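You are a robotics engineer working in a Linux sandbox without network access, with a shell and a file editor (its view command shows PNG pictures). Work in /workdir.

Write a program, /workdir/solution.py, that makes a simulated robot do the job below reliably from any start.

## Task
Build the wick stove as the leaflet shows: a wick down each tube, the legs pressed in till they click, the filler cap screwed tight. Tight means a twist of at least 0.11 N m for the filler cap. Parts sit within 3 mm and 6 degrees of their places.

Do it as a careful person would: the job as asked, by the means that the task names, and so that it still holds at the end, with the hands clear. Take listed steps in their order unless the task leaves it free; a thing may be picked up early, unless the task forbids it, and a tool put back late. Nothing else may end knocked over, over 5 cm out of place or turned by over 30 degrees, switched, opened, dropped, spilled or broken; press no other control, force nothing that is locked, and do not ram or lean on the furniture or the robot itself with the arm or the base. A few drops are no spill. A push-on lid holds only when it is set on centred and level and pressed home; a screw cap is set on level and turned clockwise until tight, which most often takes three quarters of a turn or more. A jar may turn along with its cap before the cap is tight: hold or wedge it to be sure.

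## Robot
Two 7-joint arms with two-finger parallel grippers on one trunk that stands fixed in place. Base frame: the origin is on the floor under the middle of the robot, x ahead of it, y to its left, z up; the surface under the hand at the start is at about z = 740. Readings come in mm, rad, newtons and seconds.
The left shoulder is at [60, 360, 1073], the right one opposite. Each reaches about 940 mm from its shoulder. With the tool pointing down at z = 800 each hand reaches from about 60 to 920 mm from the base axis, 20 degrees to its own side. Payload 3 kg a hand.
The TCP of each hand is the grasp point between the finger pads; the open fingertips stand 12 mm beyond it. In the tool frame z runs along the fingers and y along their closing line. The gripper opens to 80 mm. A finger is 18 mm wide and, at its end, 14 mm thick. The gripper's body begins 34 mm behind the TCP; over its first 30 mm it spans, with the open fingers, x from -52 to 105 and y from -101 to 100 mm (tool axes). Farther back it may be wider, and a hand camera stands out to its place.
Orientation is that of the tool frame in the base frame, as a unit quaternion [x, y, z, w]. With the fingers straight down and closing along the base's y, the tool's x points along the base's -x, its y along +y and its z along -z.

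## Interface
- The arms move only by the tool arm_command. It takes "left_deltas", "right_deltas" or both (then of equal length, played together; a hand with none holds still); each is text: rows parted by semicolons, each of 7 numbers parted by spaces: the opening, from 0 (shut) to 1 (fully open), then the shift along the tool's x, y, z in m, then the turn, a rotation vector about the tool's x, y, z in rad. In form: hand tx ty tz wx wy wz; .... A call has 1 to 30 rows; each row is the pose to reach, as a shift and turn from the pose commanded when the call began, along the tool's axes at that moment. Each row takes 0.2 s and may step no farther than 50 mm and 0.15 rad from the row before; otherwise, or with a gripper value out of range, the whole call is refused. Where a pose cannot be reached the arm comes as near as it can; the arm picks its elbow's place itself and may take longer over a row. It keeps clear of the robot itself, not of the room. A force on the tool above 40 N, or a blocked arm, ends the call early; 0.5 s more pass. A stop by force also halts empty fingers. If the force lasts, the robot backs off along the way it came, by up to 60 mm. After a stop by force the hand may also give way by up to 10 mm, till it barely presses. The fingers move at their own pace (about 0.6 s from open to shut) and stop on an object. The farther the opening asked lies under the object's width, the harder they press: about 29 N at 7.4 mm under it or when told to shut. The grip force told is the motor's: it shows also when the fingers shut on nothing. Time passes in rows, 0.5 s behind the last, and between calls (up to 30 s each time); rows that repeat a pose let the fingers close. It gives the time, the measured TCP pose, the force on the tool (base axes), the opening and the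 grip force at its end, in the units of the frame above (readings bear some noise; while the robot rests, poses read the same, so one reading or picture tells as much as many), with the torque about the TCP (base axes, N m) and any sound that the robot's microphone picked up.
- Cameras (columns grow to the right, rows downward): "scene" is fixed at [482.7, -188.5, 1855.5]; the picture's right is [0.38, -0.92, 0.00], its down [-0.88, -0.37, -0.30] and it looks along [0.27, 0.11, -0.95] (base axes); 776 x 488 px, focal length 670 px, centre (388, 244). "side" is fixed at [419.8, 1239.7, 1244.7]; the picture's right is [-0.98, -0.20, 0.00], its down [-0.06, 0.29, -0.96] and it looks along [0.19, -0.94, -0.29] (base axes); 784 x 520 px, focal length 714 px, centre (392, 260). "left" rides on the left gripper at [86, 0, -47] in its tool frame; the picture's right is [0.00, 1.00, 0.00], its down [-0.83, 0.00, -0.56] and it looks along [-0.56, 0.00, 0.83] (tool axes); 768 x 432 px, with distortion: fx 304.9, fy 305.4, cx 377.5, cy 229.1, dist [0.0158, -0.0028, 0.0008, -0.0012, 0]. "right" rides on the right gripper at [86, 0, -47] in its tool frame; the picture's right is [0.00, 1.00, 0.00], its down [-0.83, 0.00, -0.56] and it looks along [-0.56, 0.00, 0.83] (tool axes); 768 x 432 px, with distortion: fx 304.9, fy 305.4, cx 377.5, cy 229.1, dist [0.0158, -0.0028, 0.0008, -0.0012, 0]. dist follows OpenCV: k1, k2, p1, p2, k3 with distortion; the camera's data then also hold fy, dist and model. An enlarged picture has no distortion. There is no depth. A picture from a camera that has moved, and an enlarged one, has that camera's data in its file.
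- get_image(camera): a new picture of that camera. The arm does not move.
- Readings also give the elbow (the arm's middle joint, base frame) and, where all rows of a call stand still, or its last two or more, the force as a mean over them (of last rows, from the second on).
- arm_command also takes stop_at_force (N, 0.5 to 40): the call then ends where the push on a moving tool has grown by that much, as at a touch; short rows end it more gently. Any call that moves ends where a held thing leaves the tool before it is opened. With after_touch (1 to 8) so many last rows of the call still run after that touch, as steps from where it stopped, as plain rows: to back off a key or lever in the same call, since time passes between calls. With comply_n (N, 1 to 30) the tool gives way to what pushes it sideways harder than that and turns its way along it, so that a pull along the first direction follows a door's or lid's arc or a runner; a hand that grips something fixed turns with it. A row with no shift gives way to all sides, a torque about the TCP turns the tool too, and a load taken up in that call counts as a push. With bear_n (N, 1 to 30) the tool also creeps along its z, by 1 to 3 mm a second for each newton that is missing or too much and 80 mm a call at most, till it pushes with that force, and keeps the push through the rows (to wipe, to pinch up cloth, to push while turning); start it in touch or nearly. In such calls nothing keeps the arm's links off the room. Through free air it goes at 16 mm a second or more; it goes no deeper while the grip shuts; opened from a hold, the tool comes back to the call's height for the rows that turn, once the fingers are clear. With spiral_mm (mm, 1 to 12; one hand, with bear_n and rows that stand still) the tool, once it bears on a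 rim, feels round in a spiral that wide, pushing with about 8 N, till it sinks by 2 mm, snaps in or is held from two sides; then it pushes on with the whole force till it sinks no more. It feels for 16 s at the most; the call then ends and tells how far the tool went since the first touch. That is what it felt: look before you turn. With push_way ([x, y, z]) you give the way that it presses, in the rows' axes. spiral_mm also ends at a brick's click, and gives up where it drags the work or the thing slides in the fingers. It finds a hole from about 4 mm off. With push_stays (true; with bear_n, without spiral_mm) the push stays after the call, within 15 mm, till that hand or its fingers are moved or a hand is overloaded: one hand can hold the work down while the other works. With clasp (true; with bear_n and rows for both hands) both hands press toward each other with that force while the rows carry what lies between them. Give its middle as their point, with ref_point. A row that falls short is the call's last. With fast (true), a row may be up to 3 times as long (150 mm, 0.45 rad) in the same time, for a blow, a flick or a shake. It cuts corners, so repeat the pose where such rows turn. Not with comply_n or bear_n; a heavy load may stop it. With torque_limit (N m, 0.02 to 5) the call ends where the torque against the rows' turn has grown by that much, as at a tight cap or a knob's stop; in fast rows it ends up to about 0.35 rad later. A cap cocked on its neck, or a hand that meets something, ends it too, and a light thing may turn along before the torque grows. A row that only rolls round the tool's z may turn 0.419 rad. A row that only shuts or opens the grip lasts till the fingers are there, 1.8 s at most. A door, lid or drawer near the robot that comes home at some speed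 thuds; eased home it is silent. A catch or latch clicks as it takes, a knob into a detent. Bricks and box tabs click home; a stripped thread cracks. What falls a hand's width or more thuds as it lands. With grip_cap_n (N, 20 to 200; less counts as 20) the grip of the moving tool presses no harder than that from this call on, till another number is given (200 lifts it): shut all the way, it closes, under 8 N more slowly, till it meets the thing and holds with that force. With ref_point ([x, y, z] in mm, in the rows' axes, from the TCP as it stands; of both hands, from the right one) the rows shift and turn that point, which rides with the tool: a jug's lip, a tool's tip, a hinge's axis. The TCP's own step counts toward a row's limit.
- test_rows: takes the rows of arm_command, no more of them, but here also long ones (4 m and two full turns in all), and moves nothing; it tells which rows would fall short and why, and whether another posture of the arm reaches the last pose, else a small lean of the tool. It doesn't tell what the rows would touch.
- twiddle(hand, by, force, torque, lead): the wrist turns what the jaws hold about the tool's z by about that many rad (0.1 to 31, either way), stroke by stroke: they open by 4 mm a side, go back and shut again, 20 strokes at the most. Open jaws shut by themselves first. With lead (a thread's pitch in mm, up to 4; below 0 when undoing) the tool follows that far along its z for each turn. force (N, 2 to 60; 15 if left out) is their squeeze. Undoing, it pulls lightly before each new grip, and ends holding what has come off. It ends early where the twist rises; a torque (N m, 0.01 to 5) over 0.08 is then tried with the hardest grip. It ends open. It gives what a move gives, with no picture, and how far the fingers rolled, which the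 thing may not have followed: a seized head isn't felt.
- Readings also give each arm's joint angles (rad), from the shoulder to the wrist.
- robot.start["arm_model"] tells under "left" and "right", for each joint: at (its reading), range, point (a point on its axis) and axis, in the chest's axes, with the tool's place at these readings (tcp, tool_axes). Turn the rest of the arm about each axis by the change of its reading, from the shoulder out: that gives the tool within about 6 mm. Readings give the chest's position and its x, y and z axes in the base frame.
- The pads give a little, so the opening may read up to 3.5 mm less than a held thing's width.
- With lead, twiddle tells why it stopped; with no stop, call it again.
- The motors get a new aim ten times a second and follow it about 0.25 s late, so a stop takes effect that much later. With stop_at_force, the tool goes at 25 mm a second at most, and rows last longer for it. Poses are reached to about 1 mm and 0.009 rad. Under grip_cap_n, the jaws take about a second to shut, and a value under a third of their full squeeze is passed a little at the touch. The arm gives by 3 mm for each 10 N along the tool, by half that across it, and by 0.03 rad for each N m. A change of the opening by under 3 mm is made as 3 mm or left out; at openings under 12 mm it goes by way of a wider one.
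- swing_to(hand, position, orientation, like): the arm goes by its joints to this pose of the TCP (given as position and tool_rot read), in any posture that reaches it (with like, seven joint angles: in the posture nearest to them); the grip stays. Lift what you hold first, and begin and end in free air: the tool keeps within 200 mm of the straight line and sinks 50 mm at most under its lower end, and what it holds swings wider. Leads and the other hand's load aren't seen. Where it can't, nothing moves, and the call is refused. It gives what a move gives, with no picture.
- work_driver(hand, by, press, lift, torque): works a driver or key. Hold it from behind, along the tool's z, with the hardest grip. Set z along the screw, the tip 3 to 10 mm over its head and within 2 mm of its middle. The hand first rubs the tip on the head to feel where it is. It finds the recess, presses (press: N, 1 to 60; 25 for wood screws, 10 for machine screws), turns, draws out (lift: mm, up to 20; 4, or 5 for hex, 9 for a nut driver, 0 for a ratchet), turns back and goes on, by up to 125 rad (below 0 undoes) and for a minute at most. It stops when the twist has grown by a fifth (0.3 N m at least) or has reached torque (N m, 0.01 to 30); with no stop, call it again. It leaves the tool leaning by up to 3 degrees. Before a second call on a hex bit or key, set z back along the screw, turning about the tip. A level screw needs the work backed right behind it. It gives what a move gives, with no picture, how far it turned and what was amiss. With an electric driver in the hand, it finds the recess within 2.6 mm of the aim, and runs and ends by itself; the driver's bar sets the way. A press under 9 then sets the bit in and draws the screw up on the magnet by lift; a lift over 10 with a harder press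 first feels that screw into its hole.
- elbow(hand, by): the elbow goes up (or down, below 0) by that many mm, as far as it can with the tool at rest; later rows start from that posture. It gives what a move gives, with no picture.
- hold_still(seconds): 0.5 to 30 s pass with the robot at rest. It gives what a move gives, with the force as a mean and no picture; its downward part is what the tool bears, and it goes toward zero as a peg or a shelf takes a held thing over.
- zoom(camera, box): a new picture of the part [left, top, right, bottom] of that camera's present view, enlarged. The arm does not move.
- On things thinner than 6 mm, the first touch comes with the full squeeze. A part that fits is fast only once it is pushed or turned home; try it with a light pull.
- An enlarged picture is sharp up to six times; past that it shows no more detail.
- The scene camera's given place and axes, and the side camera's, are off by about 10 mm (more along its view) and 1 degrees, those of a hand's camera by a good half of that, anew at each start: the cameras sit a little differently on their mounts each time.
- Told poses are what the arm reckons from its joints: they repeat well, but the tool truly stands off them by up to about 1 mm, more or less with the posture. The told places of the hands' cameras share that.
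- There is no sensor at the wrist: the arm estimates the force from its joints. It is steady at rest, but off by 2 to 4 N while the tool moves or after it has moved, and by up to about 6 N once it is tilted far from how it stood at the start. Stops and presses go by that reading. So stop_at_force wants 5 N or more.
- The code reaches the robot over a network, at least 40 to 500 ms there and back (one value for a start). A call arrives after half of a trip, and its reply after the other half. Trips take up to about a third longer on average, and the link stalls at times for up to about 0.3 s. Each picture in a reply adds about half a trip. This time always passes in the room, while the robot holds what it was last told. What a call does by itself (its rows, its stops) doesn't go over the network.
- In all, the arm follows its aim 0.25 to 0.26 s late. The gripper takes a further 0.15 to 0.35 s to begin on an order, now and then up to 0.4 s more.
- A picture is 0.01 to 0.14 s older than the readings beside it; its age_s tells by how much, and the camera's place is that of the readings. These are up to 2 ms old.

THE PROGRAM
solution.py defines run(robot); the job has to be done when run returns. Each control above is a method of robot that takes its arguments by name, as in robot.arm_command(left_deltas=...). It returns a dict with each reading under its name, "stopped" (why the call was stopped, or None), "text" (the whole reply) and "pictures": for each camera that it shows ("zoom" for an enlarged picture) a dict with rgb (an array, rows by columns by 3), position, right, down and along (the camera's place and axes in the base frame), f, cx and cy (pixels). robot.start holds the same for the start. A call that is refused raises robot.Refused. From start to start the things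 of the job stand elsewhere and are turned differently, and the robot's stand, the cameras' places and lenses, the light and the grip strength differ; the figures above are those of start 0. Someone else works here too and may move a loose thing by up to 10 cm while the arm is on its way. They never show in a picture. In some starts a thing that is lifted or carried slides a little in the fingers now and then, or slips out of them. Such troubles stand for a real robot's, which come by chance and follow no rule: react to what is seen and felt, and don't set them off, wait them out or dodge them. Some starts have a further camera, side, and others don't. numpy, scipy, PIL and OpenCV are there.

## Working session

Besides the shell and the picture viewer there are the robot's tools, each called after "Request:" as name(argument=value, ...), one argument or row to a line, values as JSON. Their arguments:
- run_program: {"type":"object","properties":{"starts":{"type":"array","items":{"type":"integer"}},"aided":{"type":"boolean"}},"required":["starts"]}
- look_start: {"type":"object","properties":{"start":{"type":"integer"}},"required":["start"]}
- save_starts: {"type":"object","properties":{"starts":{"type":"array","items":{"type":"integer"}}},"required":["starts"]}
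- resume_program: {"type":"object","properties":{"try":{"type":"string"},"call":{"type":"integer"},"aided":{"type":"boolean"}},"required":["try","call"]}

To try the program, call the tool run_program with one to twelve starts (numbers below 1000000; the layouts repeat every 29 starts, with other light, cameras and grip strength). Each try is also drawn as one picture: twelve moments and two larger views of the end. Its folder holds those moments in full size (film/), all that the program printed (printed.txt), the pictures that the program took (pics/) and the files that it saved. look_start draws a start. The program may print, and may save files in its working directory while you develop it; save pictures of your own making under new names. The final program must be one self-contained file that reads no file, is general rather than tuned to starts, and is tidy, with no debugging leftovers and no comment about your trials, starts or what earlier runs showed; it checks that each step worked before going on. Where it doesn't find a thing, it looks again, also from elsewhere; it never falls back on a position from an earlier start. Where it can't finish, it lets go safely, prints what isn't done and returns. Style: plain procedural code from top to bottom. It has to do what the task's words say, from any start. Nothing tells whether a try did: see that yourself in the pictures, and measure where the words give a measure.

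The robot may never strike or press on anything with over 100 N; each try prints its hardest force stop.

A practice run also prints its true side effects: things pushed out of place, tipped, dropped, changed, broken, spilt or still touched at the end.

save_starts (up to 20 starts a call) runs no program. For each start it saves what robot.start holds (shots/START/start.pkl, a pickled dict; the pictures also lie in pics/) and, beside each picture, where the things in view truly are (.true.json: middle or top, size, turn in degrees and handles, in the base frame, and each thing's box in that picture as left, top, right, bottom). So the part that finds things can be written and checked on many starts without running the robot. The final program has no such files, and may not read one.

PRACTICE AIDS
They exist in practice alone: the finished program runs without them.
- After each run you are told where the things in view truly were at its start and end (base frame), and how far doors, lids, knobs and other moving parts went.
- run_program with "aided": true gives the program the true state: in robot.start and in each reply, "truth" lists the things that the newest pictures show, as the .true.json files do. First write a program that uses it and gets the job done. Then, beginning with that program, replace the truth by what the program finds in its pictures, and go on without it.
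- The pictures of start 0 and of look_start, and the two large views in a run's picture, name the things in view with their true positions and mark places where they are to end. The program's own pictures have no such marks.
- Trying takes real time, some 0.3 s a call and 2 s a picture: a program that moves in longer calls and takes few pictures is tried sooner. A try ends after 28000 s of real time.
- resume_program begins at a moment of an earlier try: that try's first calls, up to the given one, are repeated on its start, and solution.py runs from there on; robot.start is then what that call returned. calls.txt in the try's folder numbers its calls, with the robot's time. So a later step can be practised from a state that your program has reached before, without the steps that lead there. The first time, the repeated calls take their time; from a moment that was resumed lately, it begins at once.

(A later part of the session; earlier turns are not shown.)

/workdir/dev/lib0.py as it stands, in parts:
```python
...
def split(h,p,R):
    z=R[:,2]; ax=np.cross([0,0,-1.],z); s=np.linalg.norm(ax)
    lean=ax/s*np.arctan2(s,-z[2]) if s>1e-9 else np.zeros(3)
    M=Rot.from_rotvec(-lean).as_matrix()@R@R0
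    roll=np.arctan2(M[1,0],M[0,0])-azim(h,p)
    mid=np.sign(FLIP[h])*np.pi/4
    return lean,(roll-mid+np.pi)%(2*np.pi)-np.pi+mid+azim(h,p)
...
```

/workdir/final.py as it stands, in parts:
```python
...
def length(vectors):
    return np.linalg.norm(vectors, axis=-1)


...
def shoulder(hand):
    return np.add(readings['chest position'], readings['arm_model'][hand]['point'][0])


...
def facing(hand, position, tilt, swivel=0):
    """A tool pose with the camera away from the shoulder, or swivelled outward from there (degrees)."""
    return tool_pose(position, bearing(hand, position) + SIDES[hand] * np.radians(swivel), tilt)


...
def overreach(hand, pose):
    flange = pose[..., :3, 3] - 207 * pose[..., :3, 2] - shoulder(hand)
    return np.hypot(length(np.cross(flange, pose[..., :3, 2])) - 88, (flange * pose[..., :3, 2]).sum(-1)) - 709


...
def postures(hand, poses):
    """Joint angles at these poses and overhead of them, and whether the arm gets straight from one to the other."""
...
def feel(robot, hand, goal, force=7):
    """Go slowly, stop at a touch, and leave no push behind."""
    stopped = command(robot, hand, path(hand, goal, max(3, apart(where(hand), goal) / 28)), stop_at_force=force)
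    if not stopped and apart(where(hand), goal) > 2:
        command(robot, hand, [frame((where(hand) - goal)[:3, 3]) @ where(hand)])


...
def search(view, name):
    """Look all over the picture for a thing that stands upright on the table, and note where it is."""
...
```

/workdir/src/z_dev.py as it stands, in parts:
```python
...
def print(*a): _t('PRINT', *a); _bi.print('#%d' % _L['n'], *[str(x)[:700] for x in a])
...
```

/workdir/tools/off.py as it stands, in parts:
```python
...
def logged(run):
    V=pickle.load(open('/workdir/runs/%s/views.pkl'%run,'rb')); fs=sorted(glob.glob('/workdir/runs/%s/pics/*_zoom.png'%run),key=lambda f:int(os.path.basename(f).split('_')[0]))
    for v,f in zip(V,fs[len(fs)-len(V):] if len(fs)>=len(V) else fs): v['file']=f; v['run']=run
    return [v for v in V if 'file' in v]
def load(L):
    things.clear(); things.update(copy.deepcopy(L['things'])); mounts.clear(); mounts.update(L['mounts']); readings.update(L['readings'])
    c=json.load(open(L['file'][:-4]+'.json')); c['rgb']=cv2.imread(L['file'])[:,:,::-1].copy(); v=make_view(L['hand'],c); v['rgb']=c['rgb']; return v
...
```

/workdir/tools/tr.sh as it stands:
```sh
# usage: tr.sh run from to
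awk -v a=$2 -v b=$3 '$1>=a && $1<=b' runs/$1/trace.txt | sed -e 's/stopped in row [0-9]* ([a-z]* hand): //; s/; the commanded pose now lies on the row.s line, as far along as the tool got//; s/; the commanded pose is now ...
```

Request:
run_program(
  starts=[32,33,35,36,37,38,39,40],
  aided=true,
)

```text
start 32: the program ran to its end; ended at 718 s after 346 calls; force stops 0; side effects: none; picture: runs/017_start32/film.png
truly, at the start (base frame, mm): stove tank middle [797.0, 23.0, 792.0], turned -86.0 degrees; cotton wick middle [610.0, 293.0, 777.0], turned -95.0 degrees; cotton wick middle [650.0, 289.0, 777.0], turned -95.0 degrees; cotton wick middle [607.0, 253.0, 777.0], turned -95.0 degrees; cotton wick middle [646.0, 249.0, 777.0], turned -95.0 degrees; cotton wick middle [603.0, 213.0, 777.0], turned -95.0 degrees; cotton wick middle [643.0, 209.0, 777.0], turned -95.0 degrees; small burner sleeve middle [714.0, 389.0, 776.0], turned 152.0 degrees; large burner sleeve middle [882.0, 277.0, 775.0], turned 16.0 degrees; pan ring middle [789.0, -265.0, 755.0], turned 166.0 degrees; filler cap middle [603.0, 96.0, 751.0], turned 116.0 degrees; stove leg middle [603.0, -110.0, 811.0], turned -92.0 degrees; stove leg middle [601.0, -155.0, 811.0], turned -92.0 degrees; stove leg middle [599.0, -200.0, 811.0], turned -92.0 degrees; leg block middle [601.0, -155.0, 755.0], turned -92.0 degrees; wick block middle [627.0, 251.0, 753.0], turned -95.0 degrees
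truly, at the end (base frame, mm): stove tank middle [747.0, -9.0, 792.0], turned -121.0 degrees; cotton wick middle [788.0, -9.0, 821.0], turned -91.0 degrees; cotton wick middle [727.0, 27.0, 821.0], turned -91.0 degrees; cotton wick middle [768.0, 26.0, 821.0], turned -169.0 degrees; cotton wick middle [727.0, -44.0, 821.0], turned -108.0 degrees; cotton wick middle [706.0, -8.0, 821.0], turned -170.0 degrees; cotton wick middle [768.0, -44.0, 821.0], turned -109.0 degrees; small burner sleeve middle [748.0, -9.0, 871.0], turned 148.0 degrees; large burner sleeve middle [748.0, -9.0, 870.0], turned 16.0 degrees; pan ring middle [746.0, -11.0, 924.0], turned 119.0 degrees; filler cap middle [664.0, 40.0, 823.0], turned 61.0 degrees; stove leg middle [748.0, 86.0, 856.0], turned -132.0 degrees; stove leg middle [829.0, -57.0, 856.0], turned -140.0 degrees; stove leg middle [665.0, -56.0, 856.0], turned 18.0 degrees; wick block middle [626.0, 250.0, 753.0], turned -95.0 degrees; leg block middle [601.0, -155.0, 755.0], turned -92.0 degrees
#346 The stove is built.
#346 cpu 69 s, 92 views

start 33: the program ran to its end; ended at 776 s after 376 calls; force stops 1, the hardest at 40 N; side effects: none; picture: runs/017_start33/film.png
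truly, at the start (base frame, mm): stove tank middle [795.0, -43.0, 792.0], turned -18.0 degrees; cotton wick middle [632.0, 245.0, 777.0], turned -63.0 degrees; cotton wick middle [668.0, 264.0, 777.0], turned -63.0 degrees; cotton wick middle [651.0, 210.0, 777.0], turned -63.0 degrees; cotton wick middle [686.0, 228.0, 777.0], turned -63.0 degrees; cotton wick middle [669.0, 174.0, 777.0], turned -63.0 degrees; cotton wick middle [705.0, 193.0, 777.0], turned -63.0 degrees; small burner sleeve middle [771.0, 405.0, 776.0], turned 21.0 degrees; large burner sleeve middle [910.0, 224.0, 775.0], turned -103.0 degrees; pan ring middle [817.0, -448.0, 755.0], turned 3.0 degrees; filler cap middle [576.0, 36.0, 751.0], turned 41.0 degrees; stove leg middle [648.0, -281.0, 811.0], turned -113.0 degrees; stove leg middle [630.0, -322.0, 811.0], turned -113.0 degrees; stove leg middle [612.0, -364.0, 811.0], turned -113.0 degrees; leg block middle [630.0, -322.0, 755.0], turned -113.0 degrees; wick block middle [668.0, 219.0, 753.0], turned -63.0 degrees
truly, at the end (base frame, mm): stove tank middle [704.0, -92.0, 792.0], turned -58.0 degrees; cotton wick middle [726.0, -126.0, 821.0], turned -94.0 degrees; cotton wick middle [663.0, -93.0, 821.0], turned -79.0 degrees; cotton wick middle [685.0, -127.0, 821.0], turned -82.0 degrees; cotton wick middle [723.0, -56.0, 821.0], turned -70.0 degrees; cotton wick middle [745.0, -90.0, 821.0], turned -43.0 degrees; cotton wick middle [683.0, -57.0, 821.0], turned -43.0 degrees; small burner sleeve middle [704.0, -92.0, 871.0], turned 18.0 degrees; large burner sleeve middle [704.0, -91.0, 870.0], turned -104.0 degrees; pan ring middle [702.0, -91.0, 924.0], turned 62.0 degrees; filler cap middle [622.0, -143.0, 823.0], turned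 55.0 degrees; stove leg middle [620.0, -47.0, 856.0], turned -120.0 degrees; stove leg middle [784.0, -41.0, 856.0], turned -117.0 degrees; stove leg middle [708.0, -186.0, 856.0], turned -119.0 degrees; leg block middle [630.0, -322.0, 755.0], turned -113.0 degrees; wick block middle [669.0, 222.0, 753.0], turned -62.0 degrees
#52 the cap slipped out of the left hand
#55  truly [([582.0, 39.0, 751.0], 0)]
#68   find_fallen cap  at [581.0, 40.0, 751.0] tilt 0 true-est [0.7, -0.8, -0.1] tilt 0 18s
#376 The stove is built.
#376 cpu 87 s, 106 views

start 35: the program ran to its end; ended at 680 s after 344 calls; force stops 0; side effects: none; picture: runs/017_start35/film.png
truly, at the start (base frame, mm): stove tank middle [779.0, 65.0, 792.0], turned -92.0 degrees; cotton wick middle [574.0, 328.0, 777.0], turned -93.0 degrees; cotton wick middle [614.0, 325.0, 777.0], turned -93.0 degrees; cotton wick middle [571.0, 288.0, 777.0], turned -93.0 degrees; cotton wick middle [611.0, 285.0, 777.0], turned -93.0 degrees; cotton wick middle [569.0, 248.0, 777.0], turned -93.0 degrees; cotton wick middle [609.0, 245.0, 777.0], turned -93.0 degrees; small burner sleeve middle [898.0, 300.0, 776.0], turned 144.0 degrees; large burner sleeve middle [771.0, 416.0, 775.0], turned -8.0 degrees; pan ring middle [808.0, -213.0, 755.0], turned 5.0 degrees; filler cap middle [547.0, -161.0, 751.0], turned 5.0 degrees; stove leg middle [612.0, -136.0, 811.0], turned -88.0 degrees; stove leg middle [613.0, -181.0, 811.0], turned -88.0 degrees; stove leg middle [615.0, -226.0, 811.0], turned -88.0 degrees; leg block middle [613.0, -181.0, 755.0], turned -88.0 degrees; wick block middle [591.0, 287.0, 753.0], turned -93.0 degrees
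truly, at the end (base frame, mm): stove tank middle [709.0, 25.0, 792.0], turned -109.0 degrees; cotton wick middle [749.0, 32.0, 821.0], turned -89.0 degrees; cotton wick middle [696.0, -14.0, 821.0], turned -89.0 degrees; cotton wick middle [669.0, 17.0, 821.0], turned -92.0 degrees; cotton wick middle [735.0, -6.0, 821.0], turned -92.0 degrees; cotton wick middle [683.0, 56.0, 821.0], turned -94.0 degrees; cotton wick middle [722.0, 63.0, 821.0], turned -92.0 degrees; small burner sleeve middle [710.0, 24.0, 871.0], turned 147.0 degrees; large burner sleeve middle [709.0, 25.0, 870.0], turned -8.0 degrees; pan ring middle [708.0, 27.0, 924.0], turned 10.0 degrees; filler cap middle [618.0, 57.0, 823.0], turned 143.0 degrees; stove leg middle [692.0, 118.0, 856.0], turned -91.0 degrees; stove leg middle [637.0, -37.0, 856.0], turned -8.0 degrees; stove leg middle [799.0, -7.0, 856.0], turned -91.0 degrees; wick block middle [590.0, 287.0, 753.0], turned -93.0 degrees; leg block middle [613.0, -181.0, 755.0], turned -88.0 degrees
#344 The stove is built.
#344 cpu 74 s, 91 views

start 36: the program ran to its end; ended at 625 s after 337 calls; force stops 1, the hardest at 40 N; side effects: none; picture: runs/017_start36/film.png
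truly, at the start (base frame, mm): stove tank middle [824.0, 74.0, 792.0], turned -97.0 degrees; cotton wick middle [646.0, 381.0, 777.0], turned -95.0 degrees; cotton wick middle [686.0, 378.0, 777.0], turned -95.0 degrees; cotton wick middle [642.0, 341.0, 777.0], turned -95.0 degrees; cotton wick middle [682.0, 338.0, 777.0], turned -95.0 degrees; cotton wick middle [639.0, 301.0, 777.0], turned -95.0 degrees; cotton wick middle [679.0, 298.0, 777.0], turned -95.0 degrees; small burner sleeve middle [766.0, 355.0, 776.0], turned 164.0 degrees; large burner sleeve middle [911.0, 340.0, 775.0], turned -120.0 degrees; pan ring middle [815.0, -239.0, 755.0], turned 64.0 degrees; filler cap middle [621.0, 138.0, 751.0], turned 159.0 degrees; stove leg middle [617.0, -16.0, 811.0], turned -91.0 degrees; stove leg middle [616.0, -61.0, 811.0], turned -91.0 degrees; stove leg middle [615.0, -106.0, 811.0], turned -91.0 degrees; leg block middle [616.0, -61.0, 755.0], turned -91.0 degrees
truly, at the end (base frame, mm): stove tank middle [793.0, 4.0, 792.0], turned -123.0 degrees; cotton wick middle [834.0, 2.0, 821.0], turned -96.0 degrees; cotton wick middle [811.0, -32.0, 821.0], turned -95.0 degrees; cotton wick middle [770.0, -30.0, 821.0], turned -171.0 degrees; cotton wick middle [815.0, 38.0, 821.0], turned -93.0 degrees; cotton wick middle [752.0, 7.0, 821.0], turned -91.0 degrees; cotton wick middle [775.0, 41.0, 821.0], turned 115.0 degrees; small burner sleeve middle [793.0, 4.0, 871.0], turned 149.0 degrees; large burner sleeve middle [793.0, 4.0, 870.0], turned -117.0 degrees; pan ring middle [791.0, 3.0, 924.0], turned 117.0 degrees; filler cap middle [712.0, 57.0, 823.0], turned 161.0 degrees; stove leg middle [872.0, -47.0, 856.0], turned -125.0 degrees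; stove leg middle [798.0, 99.0, 856.0], turned -92.0 degrees; stove leg middle [708.0, -39.0, 856.0], turned -92.0 degrees; wick block middle [662.0, 339.0, 753.0], turned -95.0 degrees; leg block middle [616.0, -61.0, 755.0], turned -91.0 degrees
#337 The stove is built.
#337 cpu 66 s, 90 views

start 37: the program ran to its end; ended at 612 s after 342 calls; force stops 0; side effects: none; picture: runs/017_start37/film.png
truly, at the start (base frame, mm): stove tank middle [796.0, 69.0, 792.0], turned -98.0 degrees; cotton wick middle [698.0, 342.0, 777.0], turned -94.0 degrees; cotton wick middle [737.0, 339.0, 777.0], turned -94.0 degrees; cotton wick middle [695.0, 302.0, 777.0], turned -94.0 degrees; cotton wick middle [735.0, 299.0, 777.0], turned -94.0 degrees; cotton wick middle [692.0, 262.0, 777.0], turned -94.0 degrees; cotton wick middle [732.0, 260.0, 777.0], turned -94.0 degrees; small burner sleeve middle [703.0, 449.0, 776.0], turned 174.0 degrees; large burner sleeve middle [942.0, 330.0, 775.0], turned 179.0 degrees; pan ring middle [827.0, -246.0, 755.0], turned -55.0 degrees; filler cap middle [592.0, 357.0, 751.0], turned -98.0 degrees; stove leg middle [611.0, -186.0, 811.0], turned -92.0 degrees; stove leg middle [609.0, -231.0, 811.0], turned -92.0 degrees; stove leg middle [608.0, -276.0, 811.0], turned -92.0 degrees; leg block middle [609.0, -231.0, 755.0], turned -92.0 degrees; wick block middle [715.0, 301.0, 753.0], turned -94.0 degrees
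truly, at the end (base frame, mm): stove tank middle [698.0, 17.0, 792.0], turned -98.0 degrees; cotton wick middle [692.0, -23.0, 821.0], turned -98.0 degrees; cotton wick middle [737.0, 32.0, 821.0], turned -98.0 degrees; cotton wick middle [660.0, 2.0, 821.0], turned -96.0 degrees; cotton wick middle [731.0, -8.0, 821.0], turned 106.0 degrees; cotton wick middle [666.0, 42.0, 821.0], turned -94.0 degrees; cotton wick middle [704.0, 58.0, 821.0], turned -98.0 degrees; small burner sleeve middle [699.0, 17.0, 871.0], turned 178.0 degrees; large burner sleeve middle [699.0, 18.0, 870.0], turned 161.0 degrees; pan ring middle [698.0, 19.0, 924.0], turned 22.0 degrees; filler cap middle [602.0, 31.0, 823.0], turned -97.0 degrees; stove leg middle [792.0, 4.0, 856.0], turned -88.0 degrees; stove leg middle [640.0, -57.0, 856.0], turned 21.0 degrees; stove leg middle [663.0, 106.0, 856.0], turned -89.0 degrees; leg block middle [609.0, -231.0, 755.0], turned -92.0 degrees; wick block middle [715.0, 301.0, 753.0], turned -94.0 degrees
#342 The stove is built.
#342 cpu 63 s, 91 views

start 38: the program ran to its end; ended at 574 s after 337 calls; force stops 0; side effects: none; picture: runs/017_start38/film.png
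truly, at the start (base frame, mm): stove tank middle [805.0, 71.0, 792.0], turned -80.0 degrees; cotton wick middle [677.0, 335.0, 777.0], turned -91.0 degrees; cotton wick middle [716.0, 334.0, 777.0], turned -91.0 degrees; cotton wick middle [676.0, 295.0, 777.0], turned -91.0 degrees; cotton wick middle [716.0, 294.0, 777.0], turned -91.0 degrees; cotton wick middle [675.0, 255.0, 777.0], turned -91.0 degrees; cotton wick middle [715.0, 254.0, 777.0], turned -91.0 degrees; small burner sleeve middle [624.0, 428.0, 776.0], turned -8.0 degrees; large burner sleeve middle [924.0, 309.0, 775.0], turned -12.0 degrees; pan ring middle [847.0, -273.0, 755.0], turned 75.0 degrees; filler cap middle [734.0, -108.0, 751.0], turned 102.0 degrees; stove leg middle [608.0, -163.0, 811.0], turned -106.0 degrees; stove leg middle [596.0, -206.0, 811.0], turned -106.0 degrees; stove leg middle [584.0, -249.0, 811.0], turned -106.0 degrees; leg block middle [596.0, -206.0, 755.0], turned -106.0 degrees; wick block middle [696.0, 294.0, 753.0], turned -91.0 degrees
truly, at the end (base frame, mm): stove tank middle [697.0, 60.0, 792.0], turned -120.0 degrees; cotton wick middle [676.0, 25.0, 821.0], turned -90.0 degrees; cotton wick middle [676.0, 96.0, 821.0], turned -90.0 degrees; cotton wick middle [717.0, 25.0, 821.0], turned -85.0 degrees; cotton wick middle [738.0, 61.0, 821.0], turned -90.0 degrees; cotton wick middle [656.0, 60.0, 821.0], turned -87.0 degrees; cotton wick middle [717.0, 96.0, 821.0], turned -88.0 degrees; small burner sleeve middle [697.0, 61.0, 871.0], turned -7.0 degrees; large burner sleeve middle [697.0, 59.0, 870.0], turned -35.0 degrees; pan ring middle [694.0, 60.0, 924.0], turned 120.0 degrees; filler cap middle [613.0, 109.0, 823.0], turned 105.0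 degrees; stove leg middle [697.0, 155.0, 856.0], turned -79.0 degrees; stove leg middle [779.0, 13.0, 856.0], turned -149.0 degrees; stove leg middle [614.0, 13.0, 856.0], turned -109.0 degrees; wick block middle [696.0, 294.0, 753.0], turned -91.0 degrees; leg block middle [596.0, -206.0, 755.0], turned -106.0 degrees
#337 The stove is built.
#337 cpu 64 s, 92 views

start 39: the program ran to its end; ended at 592 s after 330 calls; force stops 0; side effects: none; picture: runs/017_start39/film.png
truly, at the start (base frame, mm): stove tank middle [771.0, 2.0, 792.0], turned -79.0 degrees; cotton wick middle [701.0, 284.0, 777.0], turned -93.0 degrees; cotton wick middle [740.0, 282.0, 777.0], turned -93.0 degrees; cotton wick middle [699.0, 244.0, 777.0], turned -93.0 degrees; cotton wick middle [738.0, 242.0, 777.0], turned -93.0 degrees; cotton wick middle [697.0, 204.0, 777.0], turned -93.0 degrees; cotton wick middle [737.0, 202.0, 777.0], turned -93.0 degrees; small burner sleeve middle [656.0, 371.0, 776.0], turned -80.0 degrees; large burner sleeve middle [917.0, 240.0, 775.0], turned 99.0 degrees; pan ring middle [877.0, -316.0, 755.0], turned 89.0 degrees; filler cap middle [683.0, -252.0, 751.0], turned -81.0 degrees; stove leg middle [604.0, -198.0, 811.0], turned -90.0 degrees; stove leg middle [604.0, -243.0, 811.0], turned -90.0 degrees; stove leg middle [604.0, -288.0, 811.0], turned -90.0 degrees; wick block middle [719.0, 243.0, 753.0], turned -93.0 degrees; leg block middle [604.0, -243.0, 755.0], turned -90.0 degrees
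truly, at the end (base frame, mm): stove tank middle [701.0, -30.0, 792.0], turned -85.0 degrees; cotton wick middle [668.0, -54.0, 821.0], turned -95.0 degrees; cotton wick middle [738.0, -47.0, 821.0], turned -94.0 degrees; cotton wick middle [704.0, -70.0, 821.0], turned -90.0 degrees; cotton wick middle [697.0, 11.0, 821.0], turned -92.0 degrees; cotton wick middle [663.0, -13.0, 821.0], turned -90.0 degrees; cotton wick middle [734.0, -6.0, 821.0], turned -96.0 degrees; small burner sleeve middle [701.0, -30.0, 871.0], turned -76.0 degrees; large burner sleeve middle [700.0, -30.0, 870.0], turned 100.0 degrees; pan ring middle [700.0, -32.0, 924.0], turned 155.0 degrees; filler cap middle [604.0, -39.0, 823.0], turned -77.0 degrees; stove leg middle [795.0, -21.0, 856.0], turned -32.0 degrees; stove leg middle [661.0, -116.0, 856.0], turned -13.0 degrees; stove leg middle [645.0, 48.0, 856.0], turned -126.0 degrees; leg block middle [604.0, -242.0, 755.0], turned -90.0 degrees; wick block middle [719.0, 243.0, 753.0], turned -93.0 degrees
#330 The stove is built.
#330 cpu 64 s, 91 views

start 40: the program ran to its end; ended at 693 s after 378 calls; force stops 0; side effects: none; picture: runs/017_start40/film.png
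truly, at the start (base frame, mm): stove tank middle [829.0, -11.0, 792.0], turned 163.0 degrees; cotton wick middle [591.0, 303.0, 777.0], turned -85.0 degrees; cotton wick middle [631.0, 307.0, 777.0], turned -85.0 degrees; cotton wick middle [595.0, 263.0, 777.0], turned -85.0 degrees; cotton wick middle [634.0, 267.0, 777.0], turned -85.0 degrees; cotton wick middle [598.0, 224.0, 777.0], turned -85.0 degrees; cotton wick middle [638.0, 227.0, 777.0], turned -85.0 degrees; small burner sleeve middle [874.0, 423.0, 776.0], turned 42.0 degrees; large burner sleeve middle [798.0, 259.0, 775.0], turned -57.0 degrees; pan ring middle [800.0, -327.0, 755.0], turned -85.0 degrees; filler cap middle [568.0, -1.0, 751.0], turned 172.0 degrees; stove leg middle [630.0, -214.0, 811.0], turned -103.0 degrees; stove leg middle [620.0, -258.0, 811.0], turned -103.0 degrees; stove leg middle [610.0, -301.0, 811.0], turned -103.0 degrees; leg block middle [620.0, -258.0, 755.0], turned -103.0 degrees; wick block middle [614.0, 265.0, 753.0], turned -85.0 degrees
truly, at the end (base frame, mm): stove tank middle [743.0, -29.0, 792.0], turned -132.0 degrees; cotton wick middle [771.0, 1.0, 821.0], turned -81.0 degrees; cotton wick middle [703.0, -21.0, 821.0], turned -82.0 degrees; cotton wick middle [731.0, 10.0, 821.0], turned -88.0 degrees; cotton wick middle [716.0, -59.0, 821.0], turned -82.0 degrees; cotton wick middle [783.0, -38.0, 821.0], turned -83.0 degrees; cotton wick middle [756.0, -68.0, 821.0], turned -83.0 degrees; small burner sleeve middle [744.0, -29.0, 871.0], turned 39.0 degrees; large burner sleeve middle [743.0, -28.0, 870.0], turned -55.0 degrees; pan ring middle [746.0, -31.0, 924.0], turned -132.0 degrees; filler cap middle [672.0, 36.0, 822.0], turned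 170.0 degrees; stove leg middle [764.0, 64.0, 856.0], turned -83.0 degrees; stove leg middle [814.0, -93.0, 856.0], turned -162.0 degrees; stove leg middle [653.0, -58.0, 856.0], turned 8.0 degrees; leg block middle [620.0, -258.0, 755.0], turned -103.0 degrees; wick block middle [614.0, 265.0, 753.0], turned -85.0 degrees
#158 the fingers did not get hold of the wick 3
#160  truly []
#172   find_fallen wick 3  at [594.0, 264.0, 778.0] tilt 0 true-est [0.8, -0.7, -0.9] tilt 0 12s
#378 The stove is built.
#378 cpu 81 s, 105 views
```

```bash
cd /workdir && cat > tools/odd.py <<'EOF'
import sys,re,glob
import numpy as np
for f in sorted(glob.glob('runs/%s*/trace.txt'%sys.argv[1])):
    part=''; out=[]
    for l in open(f):
        n=l.split()[0] if l.split() else ''
        m=re.search(r' plan (.*) (left|right) tilt (-?\d+)',l)
        if m: part=m.group(1)+'/'+m.group(3)
        m=re.search(r' (\S+) ([lr]) (\[[^]]*\]) F (\[[^]]*\]) Mz (\S+) w (\S+)',l)
        if m:
            st=m.group(1); F=np.array(eval(m.group(4))); stop=l[l.index('STOP'):] if 'STOP' in l else ''
            usual='press' in st or st.endswith('screw_cap') or ('set_in/feel' in st and not part.startswith('wick'))
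            if '40 N' in stop or 'thud' in l or (not usual and (stop or np.linalg.norm(F)>9)):
                out.append('%s %s %s %s F%s w%s %s'%(n,part,st.replace('bring_tank_near','btn'),np.round(eval(m.group(3))).astype(int),F.round().astype(int),m.group(6),'40N' if '40 N' in stop else 'thud' if 'thud' in l else 'slip' if 'left the' in stop else 'stop' if stop else ''))
        m=re.search(r'settle (.*) \[([\d.]+), ([\d.]+)\] at.*true-est (\[[^]]*\])',l)
        if m and int(n)>30 and (float(m.group(2))<0.66 or np.linalg.norm(eval(m.group(4)))>(3.3 if m.group(1)=='ring' else 1.8)): out.append('%s settle %s %s %s %s'%(n,*m.groups()))
        if re.search(r'(measure_held|sits) .* 0.0 (at|lost)',l): out.append(re.sub(' +',' ',l.strip())[:110])
    print(f.split('/')[1]+':','\n   '.join(out[:int(sys.argv[2]) if len(sys.argv)>2 else 8]))
EOF
python tools/odd.py 017;  bash tools/tr.sh 017_start40 152 158 130
```

```text
017_start32: 
017_start33: 32  btn [750 -60 850] F[-3 -3  1] w47.2 40N
   52 cap/15 pick/move [575  38 787] F[-2  1  0] w0.0 slip
   185 422.7 measure_held wick 3 0.0 at [650.0, 210.0, 921.0] tilt 0 true-est [0.1, -0.4, -1.1] tilt 0 0s
   350 settle ring 0.05 220.0 [53.2, 97.7, -0.5]
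017_start35: 
017_start36: 37  btn [794   4 850] F[-2  2 -1] w47.6 40N
   127 settle tank 0.92 677.0 [0.1, 2.0, -0.0]
   288 settle tank 0.9 270.0 [0.6, 1.8, 0.0]
   320 settle ring 0.9 396.0 [-3.3, 1.0, -0.5]
   322 settle ring 0.89 261.0 [-3.0, 1.3, -0.5]
017_start37: 208 settle wick block 0.95 230.0 [1.3, 1.4, -0.0]
   224 settle tank 0.88 601.0 [0.1, 1.9, -0.0]
   226 settle small sleeve 0.98 62.0 [0.6, 1.7, -0.0]
   228 settle small sleeve 0.98 59.0 [1.0, 1.5, -0.0]
   325 settle ring 0.9 290.0 [2.7, 2.4, -0.5]
   327 settle ring 0.9 256.0 [2.8, 2.3, -0.5]
017_start38: 320 settle ring 0.92 269.0 [-3.4, 0.1, -0.5]
   322 settle ring 0.82 226.0 [-3.3, 1.2, -0.5]
017_start39: 262 481.8 measure_held leg 1 0.0 at [603.0, -199.0, 970.0] tilt 0 true-est [-0.5, -0.0, -0.2] tilt 0 0s
017_start40: 176 settle wick 3 0.58 59.0 [3.2, 4.4, -0.9]
   260 498.1 measure_held small sleeve 0.0 at [874.0, 424.0, 910.0] tilt 0 true-est [0.2, -0.6, 0.7] tilt 0 0s
   275 settle large sleeve 0.09 127.0 [-42.8, 20.6, -0.2]
152 315.4 settle wick block [0.89,376] at [614,266,753] tilt 0 true-est [-0,-0,-0] tilt 0 0s
153 315.4 pick/grasp/move l [593,262,832] F [-0,1,0] w 22.1 g 0.0 
154 317.9 settle wick block [0.87,374] at [614,266,753] tilt 0 true-est [-0,-0,-0] tilt 0 0s
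155 317.9 pick/grasp/feel l [593,265,796] F [-0,1,0] w 22.1 g 0.1 
156 322.4 pick/grasp/feel l [593,267,796] F [-0,1,-0] w 22.1 g 0.1 
157 323.3 pick/grasp/set_jaws l [593,267,796] F [0,1,-0] w 22.1 g 0.2 
158 324.4 pick/grasp/move l [593,267,833] F [0,0,-2] w 22.1 g 0.0 
158 325.9 PRINT the fingers did not get hold of the wick 3
```

```bash
cd /workdir && awk '$1>=150 && $1<=158 && /q \[/' runs/017_start40/trace.txt | sed 's/F \[.*q/q/' | cut -c1-140; bash tools/tr.sh 017_start40 173 181 130; bash tools/tr.sh 017_start33 30 35 130;  bash tools/tr.sh 017_start36 35 40 130; python - <<'EOF'
import re,glob,numpy as np
# joint 6 at final approaches
q=[]
for f in glob.glob('/workdir/runs/017*/trace.txt'):
    for l in open(f):
        m=re.search(r'(grasp|set_in)/feel.* q (\[[^]]*\])',l)
        if m: q.append(eval(m.group(2))[5])
print(np.unique(q,return_counts=True))
EOF
```

```text
151  310.6 grasp/travel/move l [594.7, 262.1, 916.1] q [0.2, 0.1, -0.0, 2.5, 0.1, 0.2, -3.3] 
153  315.4 pick/grasp/move l [593.9, 262.3, 832.7] q [0.1, 0.4, 0.1, 2.5, 0.0, -0.0, -3.3] 
155  317.9 pick/grasp/feel l [593.4, 265.6, 796.1] q [0.1, 0.5, 0.1, 2.4, 0.0, -0.1, -3.3] 
156  322.4 pick/grasp/feel l [593.0, 267.7, 796.1] q [0.1, 0.5, 0.1, 2.4, 0.0, -0.1, -3.3] 
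157  323.3 pick/grasp/set_jaws l [593.1, 267.9, 796.2] q [0.1, 0.5, 0.1, 2.4, 0.0, -0.1, -3.3] 
158  324.4 pick/grasp/move l [593.1, 267.4, 833.6] q [0.1, 0.4, 0.1, 2.5, 0.0, -0.0, -3.2] 
173 352.9 grasp/travel/move l [594,264,915] F [-0,1,0] w 21.8 g 0.1 
174 359.5 settle wick 3 [0.77,57] at [595,263,778] tilt 0 true-est [0,-0,-0] tilt 0 0s
175 359.5 pick/grasp/move l [594,263,832] F [-0,0,0] w 21.8 g 0.0 
176 361.9 settle wick 3 [0.58,59] at [592,259,778] tilt 0 true-est [3,4,-0] tilt 0 0s
176 361.9 plan wick 3 left tilt 10 tank [-1,1] 0.4s
177 361.9 travel/rise/move l [593,263,916] F [-0,0,0] w 21.8 g 0.0 
178 364.4 grasp/travel/move l [592,258,915] F [-0,2,0] w 21.8 g 0.0 
179 365.3 settle wick 3 [0.74,57] at [594,263,778] tilt 0 true-est [0,-0,-0] tilt 0 0s
179 365.3 plan wick 3 left tilt 20 tank [-1,1] 0.4s
180 365.3 grasp/travel/move l [594,263,916] F [-1,0,0] w 21.8 g 0.0 
181 368.5 settle wick 3 [0.83,54] at [594,263,778] tilt 0 true-est [0,-0,-0] tilt 0 0s
 30 91.3 btn/grasp/feel r [795,-43,851] F [0,-1,0] w 64.0 g 0.1 
 31 93.4 btn/grasp/set_jaws r [795,-43,850] F [0,-1,0] w 47.5 g 28.9 
 32 95.6 btn r [750,-60,849] F [-2,-2,1] w 47.2 g 28.1 STOP the force on the tool passed its limit at 40 N (the readings are from 
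 33 100.0 btn/let_go/set_jaws r [752,-59,849] F [-0,-1,0] w 64.3 g 0.0 
 34 101.7 let_go/rise/move r [751,-60,915] F [0,-1,0] w 64.3 g 0.1 
 35 103.3 settle tank [0.93,698] at [753,-60,792] tilt 0 true-est [-0,0,0] tilt 0 0s
 35 87.4 btn/grasp/feel l [824,72,850] F [-1,1,0] w 64.0 g 0.1 
 36 89.2 btn/grasp/set_jaws l [824,72,850] F [-1,0,0] w 47.6 g 27.9 
 37 90.7 btn l [793,3,850] F [-1,1,-1] w 47.6 g 28.1 STOP the force on the tool passed its limit at 40 N (the readings are from af
 38 98.1 btn/let_go/set_jaws l [794,3,850] F [-0,1,1] w 63.6 g 0.1 
 39 100.5 let_go/rise/move l [793,3,913] F [-0,0,1] w 63.6 g 0.1 
 40 102.3 settle tank [0.93,715] at [794,4,792] tilt 0 true-est [0,1,0] tilt 0 0s
 40 102.3 plan cap left tilt 15 tank [1] 0.3s
(array([-0.3, -0.2, -0.1, -0. ,  0.1,  0.2,  0.3,  0.4,  0.5,  0.6,  0.7,
        0.8,  0.9,  1. ,  1.1,  1.2]), array([ 1,  2,  9, 12, 21, 16, 20, 14, 21, 43, 26, 26, 13, 14, 11,  3]))
```

```bash
cd /workdir && grep -h "its limit at" runs/*/trace.txt | sed 's/q \[[^]]*\]//; s/(the readings.*//; s/  */ /g; s/the force on the tool passed its limit//' | cut -c1-170; grep -n "boss\|'tank'" src_v1/*job*.py src_v1/*plan*.py 2>/dev/null | head -8 | cut -c1-200
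cat > tmp/q6.py <<'EOF'
exec(open('tools/off.py').read())
load(logged('017_start40')[5])
rng=np.random.default_rng(0); P=[];X=[]
for i in range(1500):
    d=rng.uniform(500,850); z=rng.uniform(750,950); t=rng.uniform(0,30); sw=rng.choice([0,0,180]); b=rng.uniform(-.6,0.1)
    P.append(facing('left',(60+d*np.cos(b),360+d*np.sin(b),z),t if sw==0 else -t,sw)); X.append((d,z,t,sw))
P=np.array(P);X=np.array(X); q,_,ok=postures('left',P); ok&=overreach('left',P)<-10
for sw in (0,180):
    m=ok&(X[:,3]==sw)&(q[:,5]<.6); A=np.c_[np.ones(m.sum()),X[m,:3]]; c=np.linalg.lstsq(A,q[m,5],rcond=None)[0]; print(sw,['%.4f'%x for x in c],np.std(A@c-q[m,5]))
m=ok&(q[:,5]<.6); way=P[:,:3,3]-shoulder('left'); off=length(np.cross(way,P[:,:3,2]))
A=np.c_[np.ones(m.sum()),off[m]]; c=np.linalg.lstsq(A,q[m,5],rcond=None)[0]; print(['%.4f'%x for x in c],np.std(A@c-q[m,5]))
EOF
python tmp/q6.py
```

```text
 49 114.3 bring_tank_near/grasp/feel r [777.0, -13.8, 849.5] F [-0.6, -0.1, 1.7] Mz -0.02 w 63.7 g 0.1 STOP stopped in row 7 (right hand):  at 40 N 
239 530.3 bring_tank_near/let_go/set_jaws r [776.5, -20.0, 849.2] F [-3.0, 0.0, 4.0] Mz 0.06 w 64.4 g 0.0 STOP stopped in row 2 (right hand):  at 40 N 
418 884.5 bring_tank_near/grasp/set_jaws r [778.3, -21.4, 849.4] F [-4.8, -2.6, 4.3] Mz 0.21 w 47.2 g 28.9 STOP stopped in row 1 (right hand):  at 40 N 
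 52 140.9 bring_tank_near/let_go/set_jaws r [693.1, -105.1, 849.5] F [-0.8, 2.5, -2.9] Mz -0.05 w 64.0 g 0.1 STOP stopped in row 2 (right hand):  at 40 N 
 44 107.5 let_go/rise/move l [782.7, -2.0, 849.1] F [-1.1, -1.1, -2.2] Mz 0.03 w 64.3 g 0.0 STOP stopped in row 1 (left hand):  at 40 N 
 44 108.3 PRINT the left arm did not get there: stopped in row 1 (left hand):  at 40 N 
 32 95.6 bring_tank_near r [750.5, -60.3, 849.6] F [-2.7, -2.8, 1.4] Mz 0.01 w 47.2 g 28.1 STOP stopped in row 18 (right hand):  at 40 N 
 37 90.7 bring_tank_near l [793.9, 3.6, 850.1] F [-1.9, 1.9, -1.3] Mz -0.31 w 47.6 g 28.1 STOP stopped in row 30 (left hand):  at 40 N 
src_v1/g_job.py:7:    'tank': dict(width=47, opening=64, poses=[tool_pose((0, 0, 109 + tilt / 8), 0, tilt) for tilt in (0, 15, 30)]),
src_v1/g_job.py:57:    halfway = [where('tank') @ seat @ tool_pose((0, 0, 0), -np.pi / 4, 0) for seat in seats]
src_v1/g_job.py:68:            setting = min(strain(hand, where('tank') @ seat @ grip) for seat in seats_of(hand, name))
src_v1/g_job.py:106:        cost, best = best_pose(hand, [where('tank') @ seat @ grip for seat in seats], maps, GRIPS[kind(name)]['opening'])
src_v1/g_job.py:109:        travel(robot, hand, raised(where('tank') @ seats[best] @ grip, ENTRY[kind(name)] + 30))
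src_v1/g_job.py:111:        if look(robot, hand, 'tank'):
src_v1/g_job.py:112:            seated = where('tank') @ seats[best] @ inverse(things[name][1])
src_v1/g_job.py:126:    note(name, where('tank') @ SEATS[name], 'tank')
0 ['-2.0704', '0.0020', '0.0018', '-0.0274'] 0.03140508013769962
180 ['-2.0468', '0.0020', '0.0018', '-0.0274'] 0.03077571859129753
['-1.0230', '0.0024'] 0.11362633951918807
```

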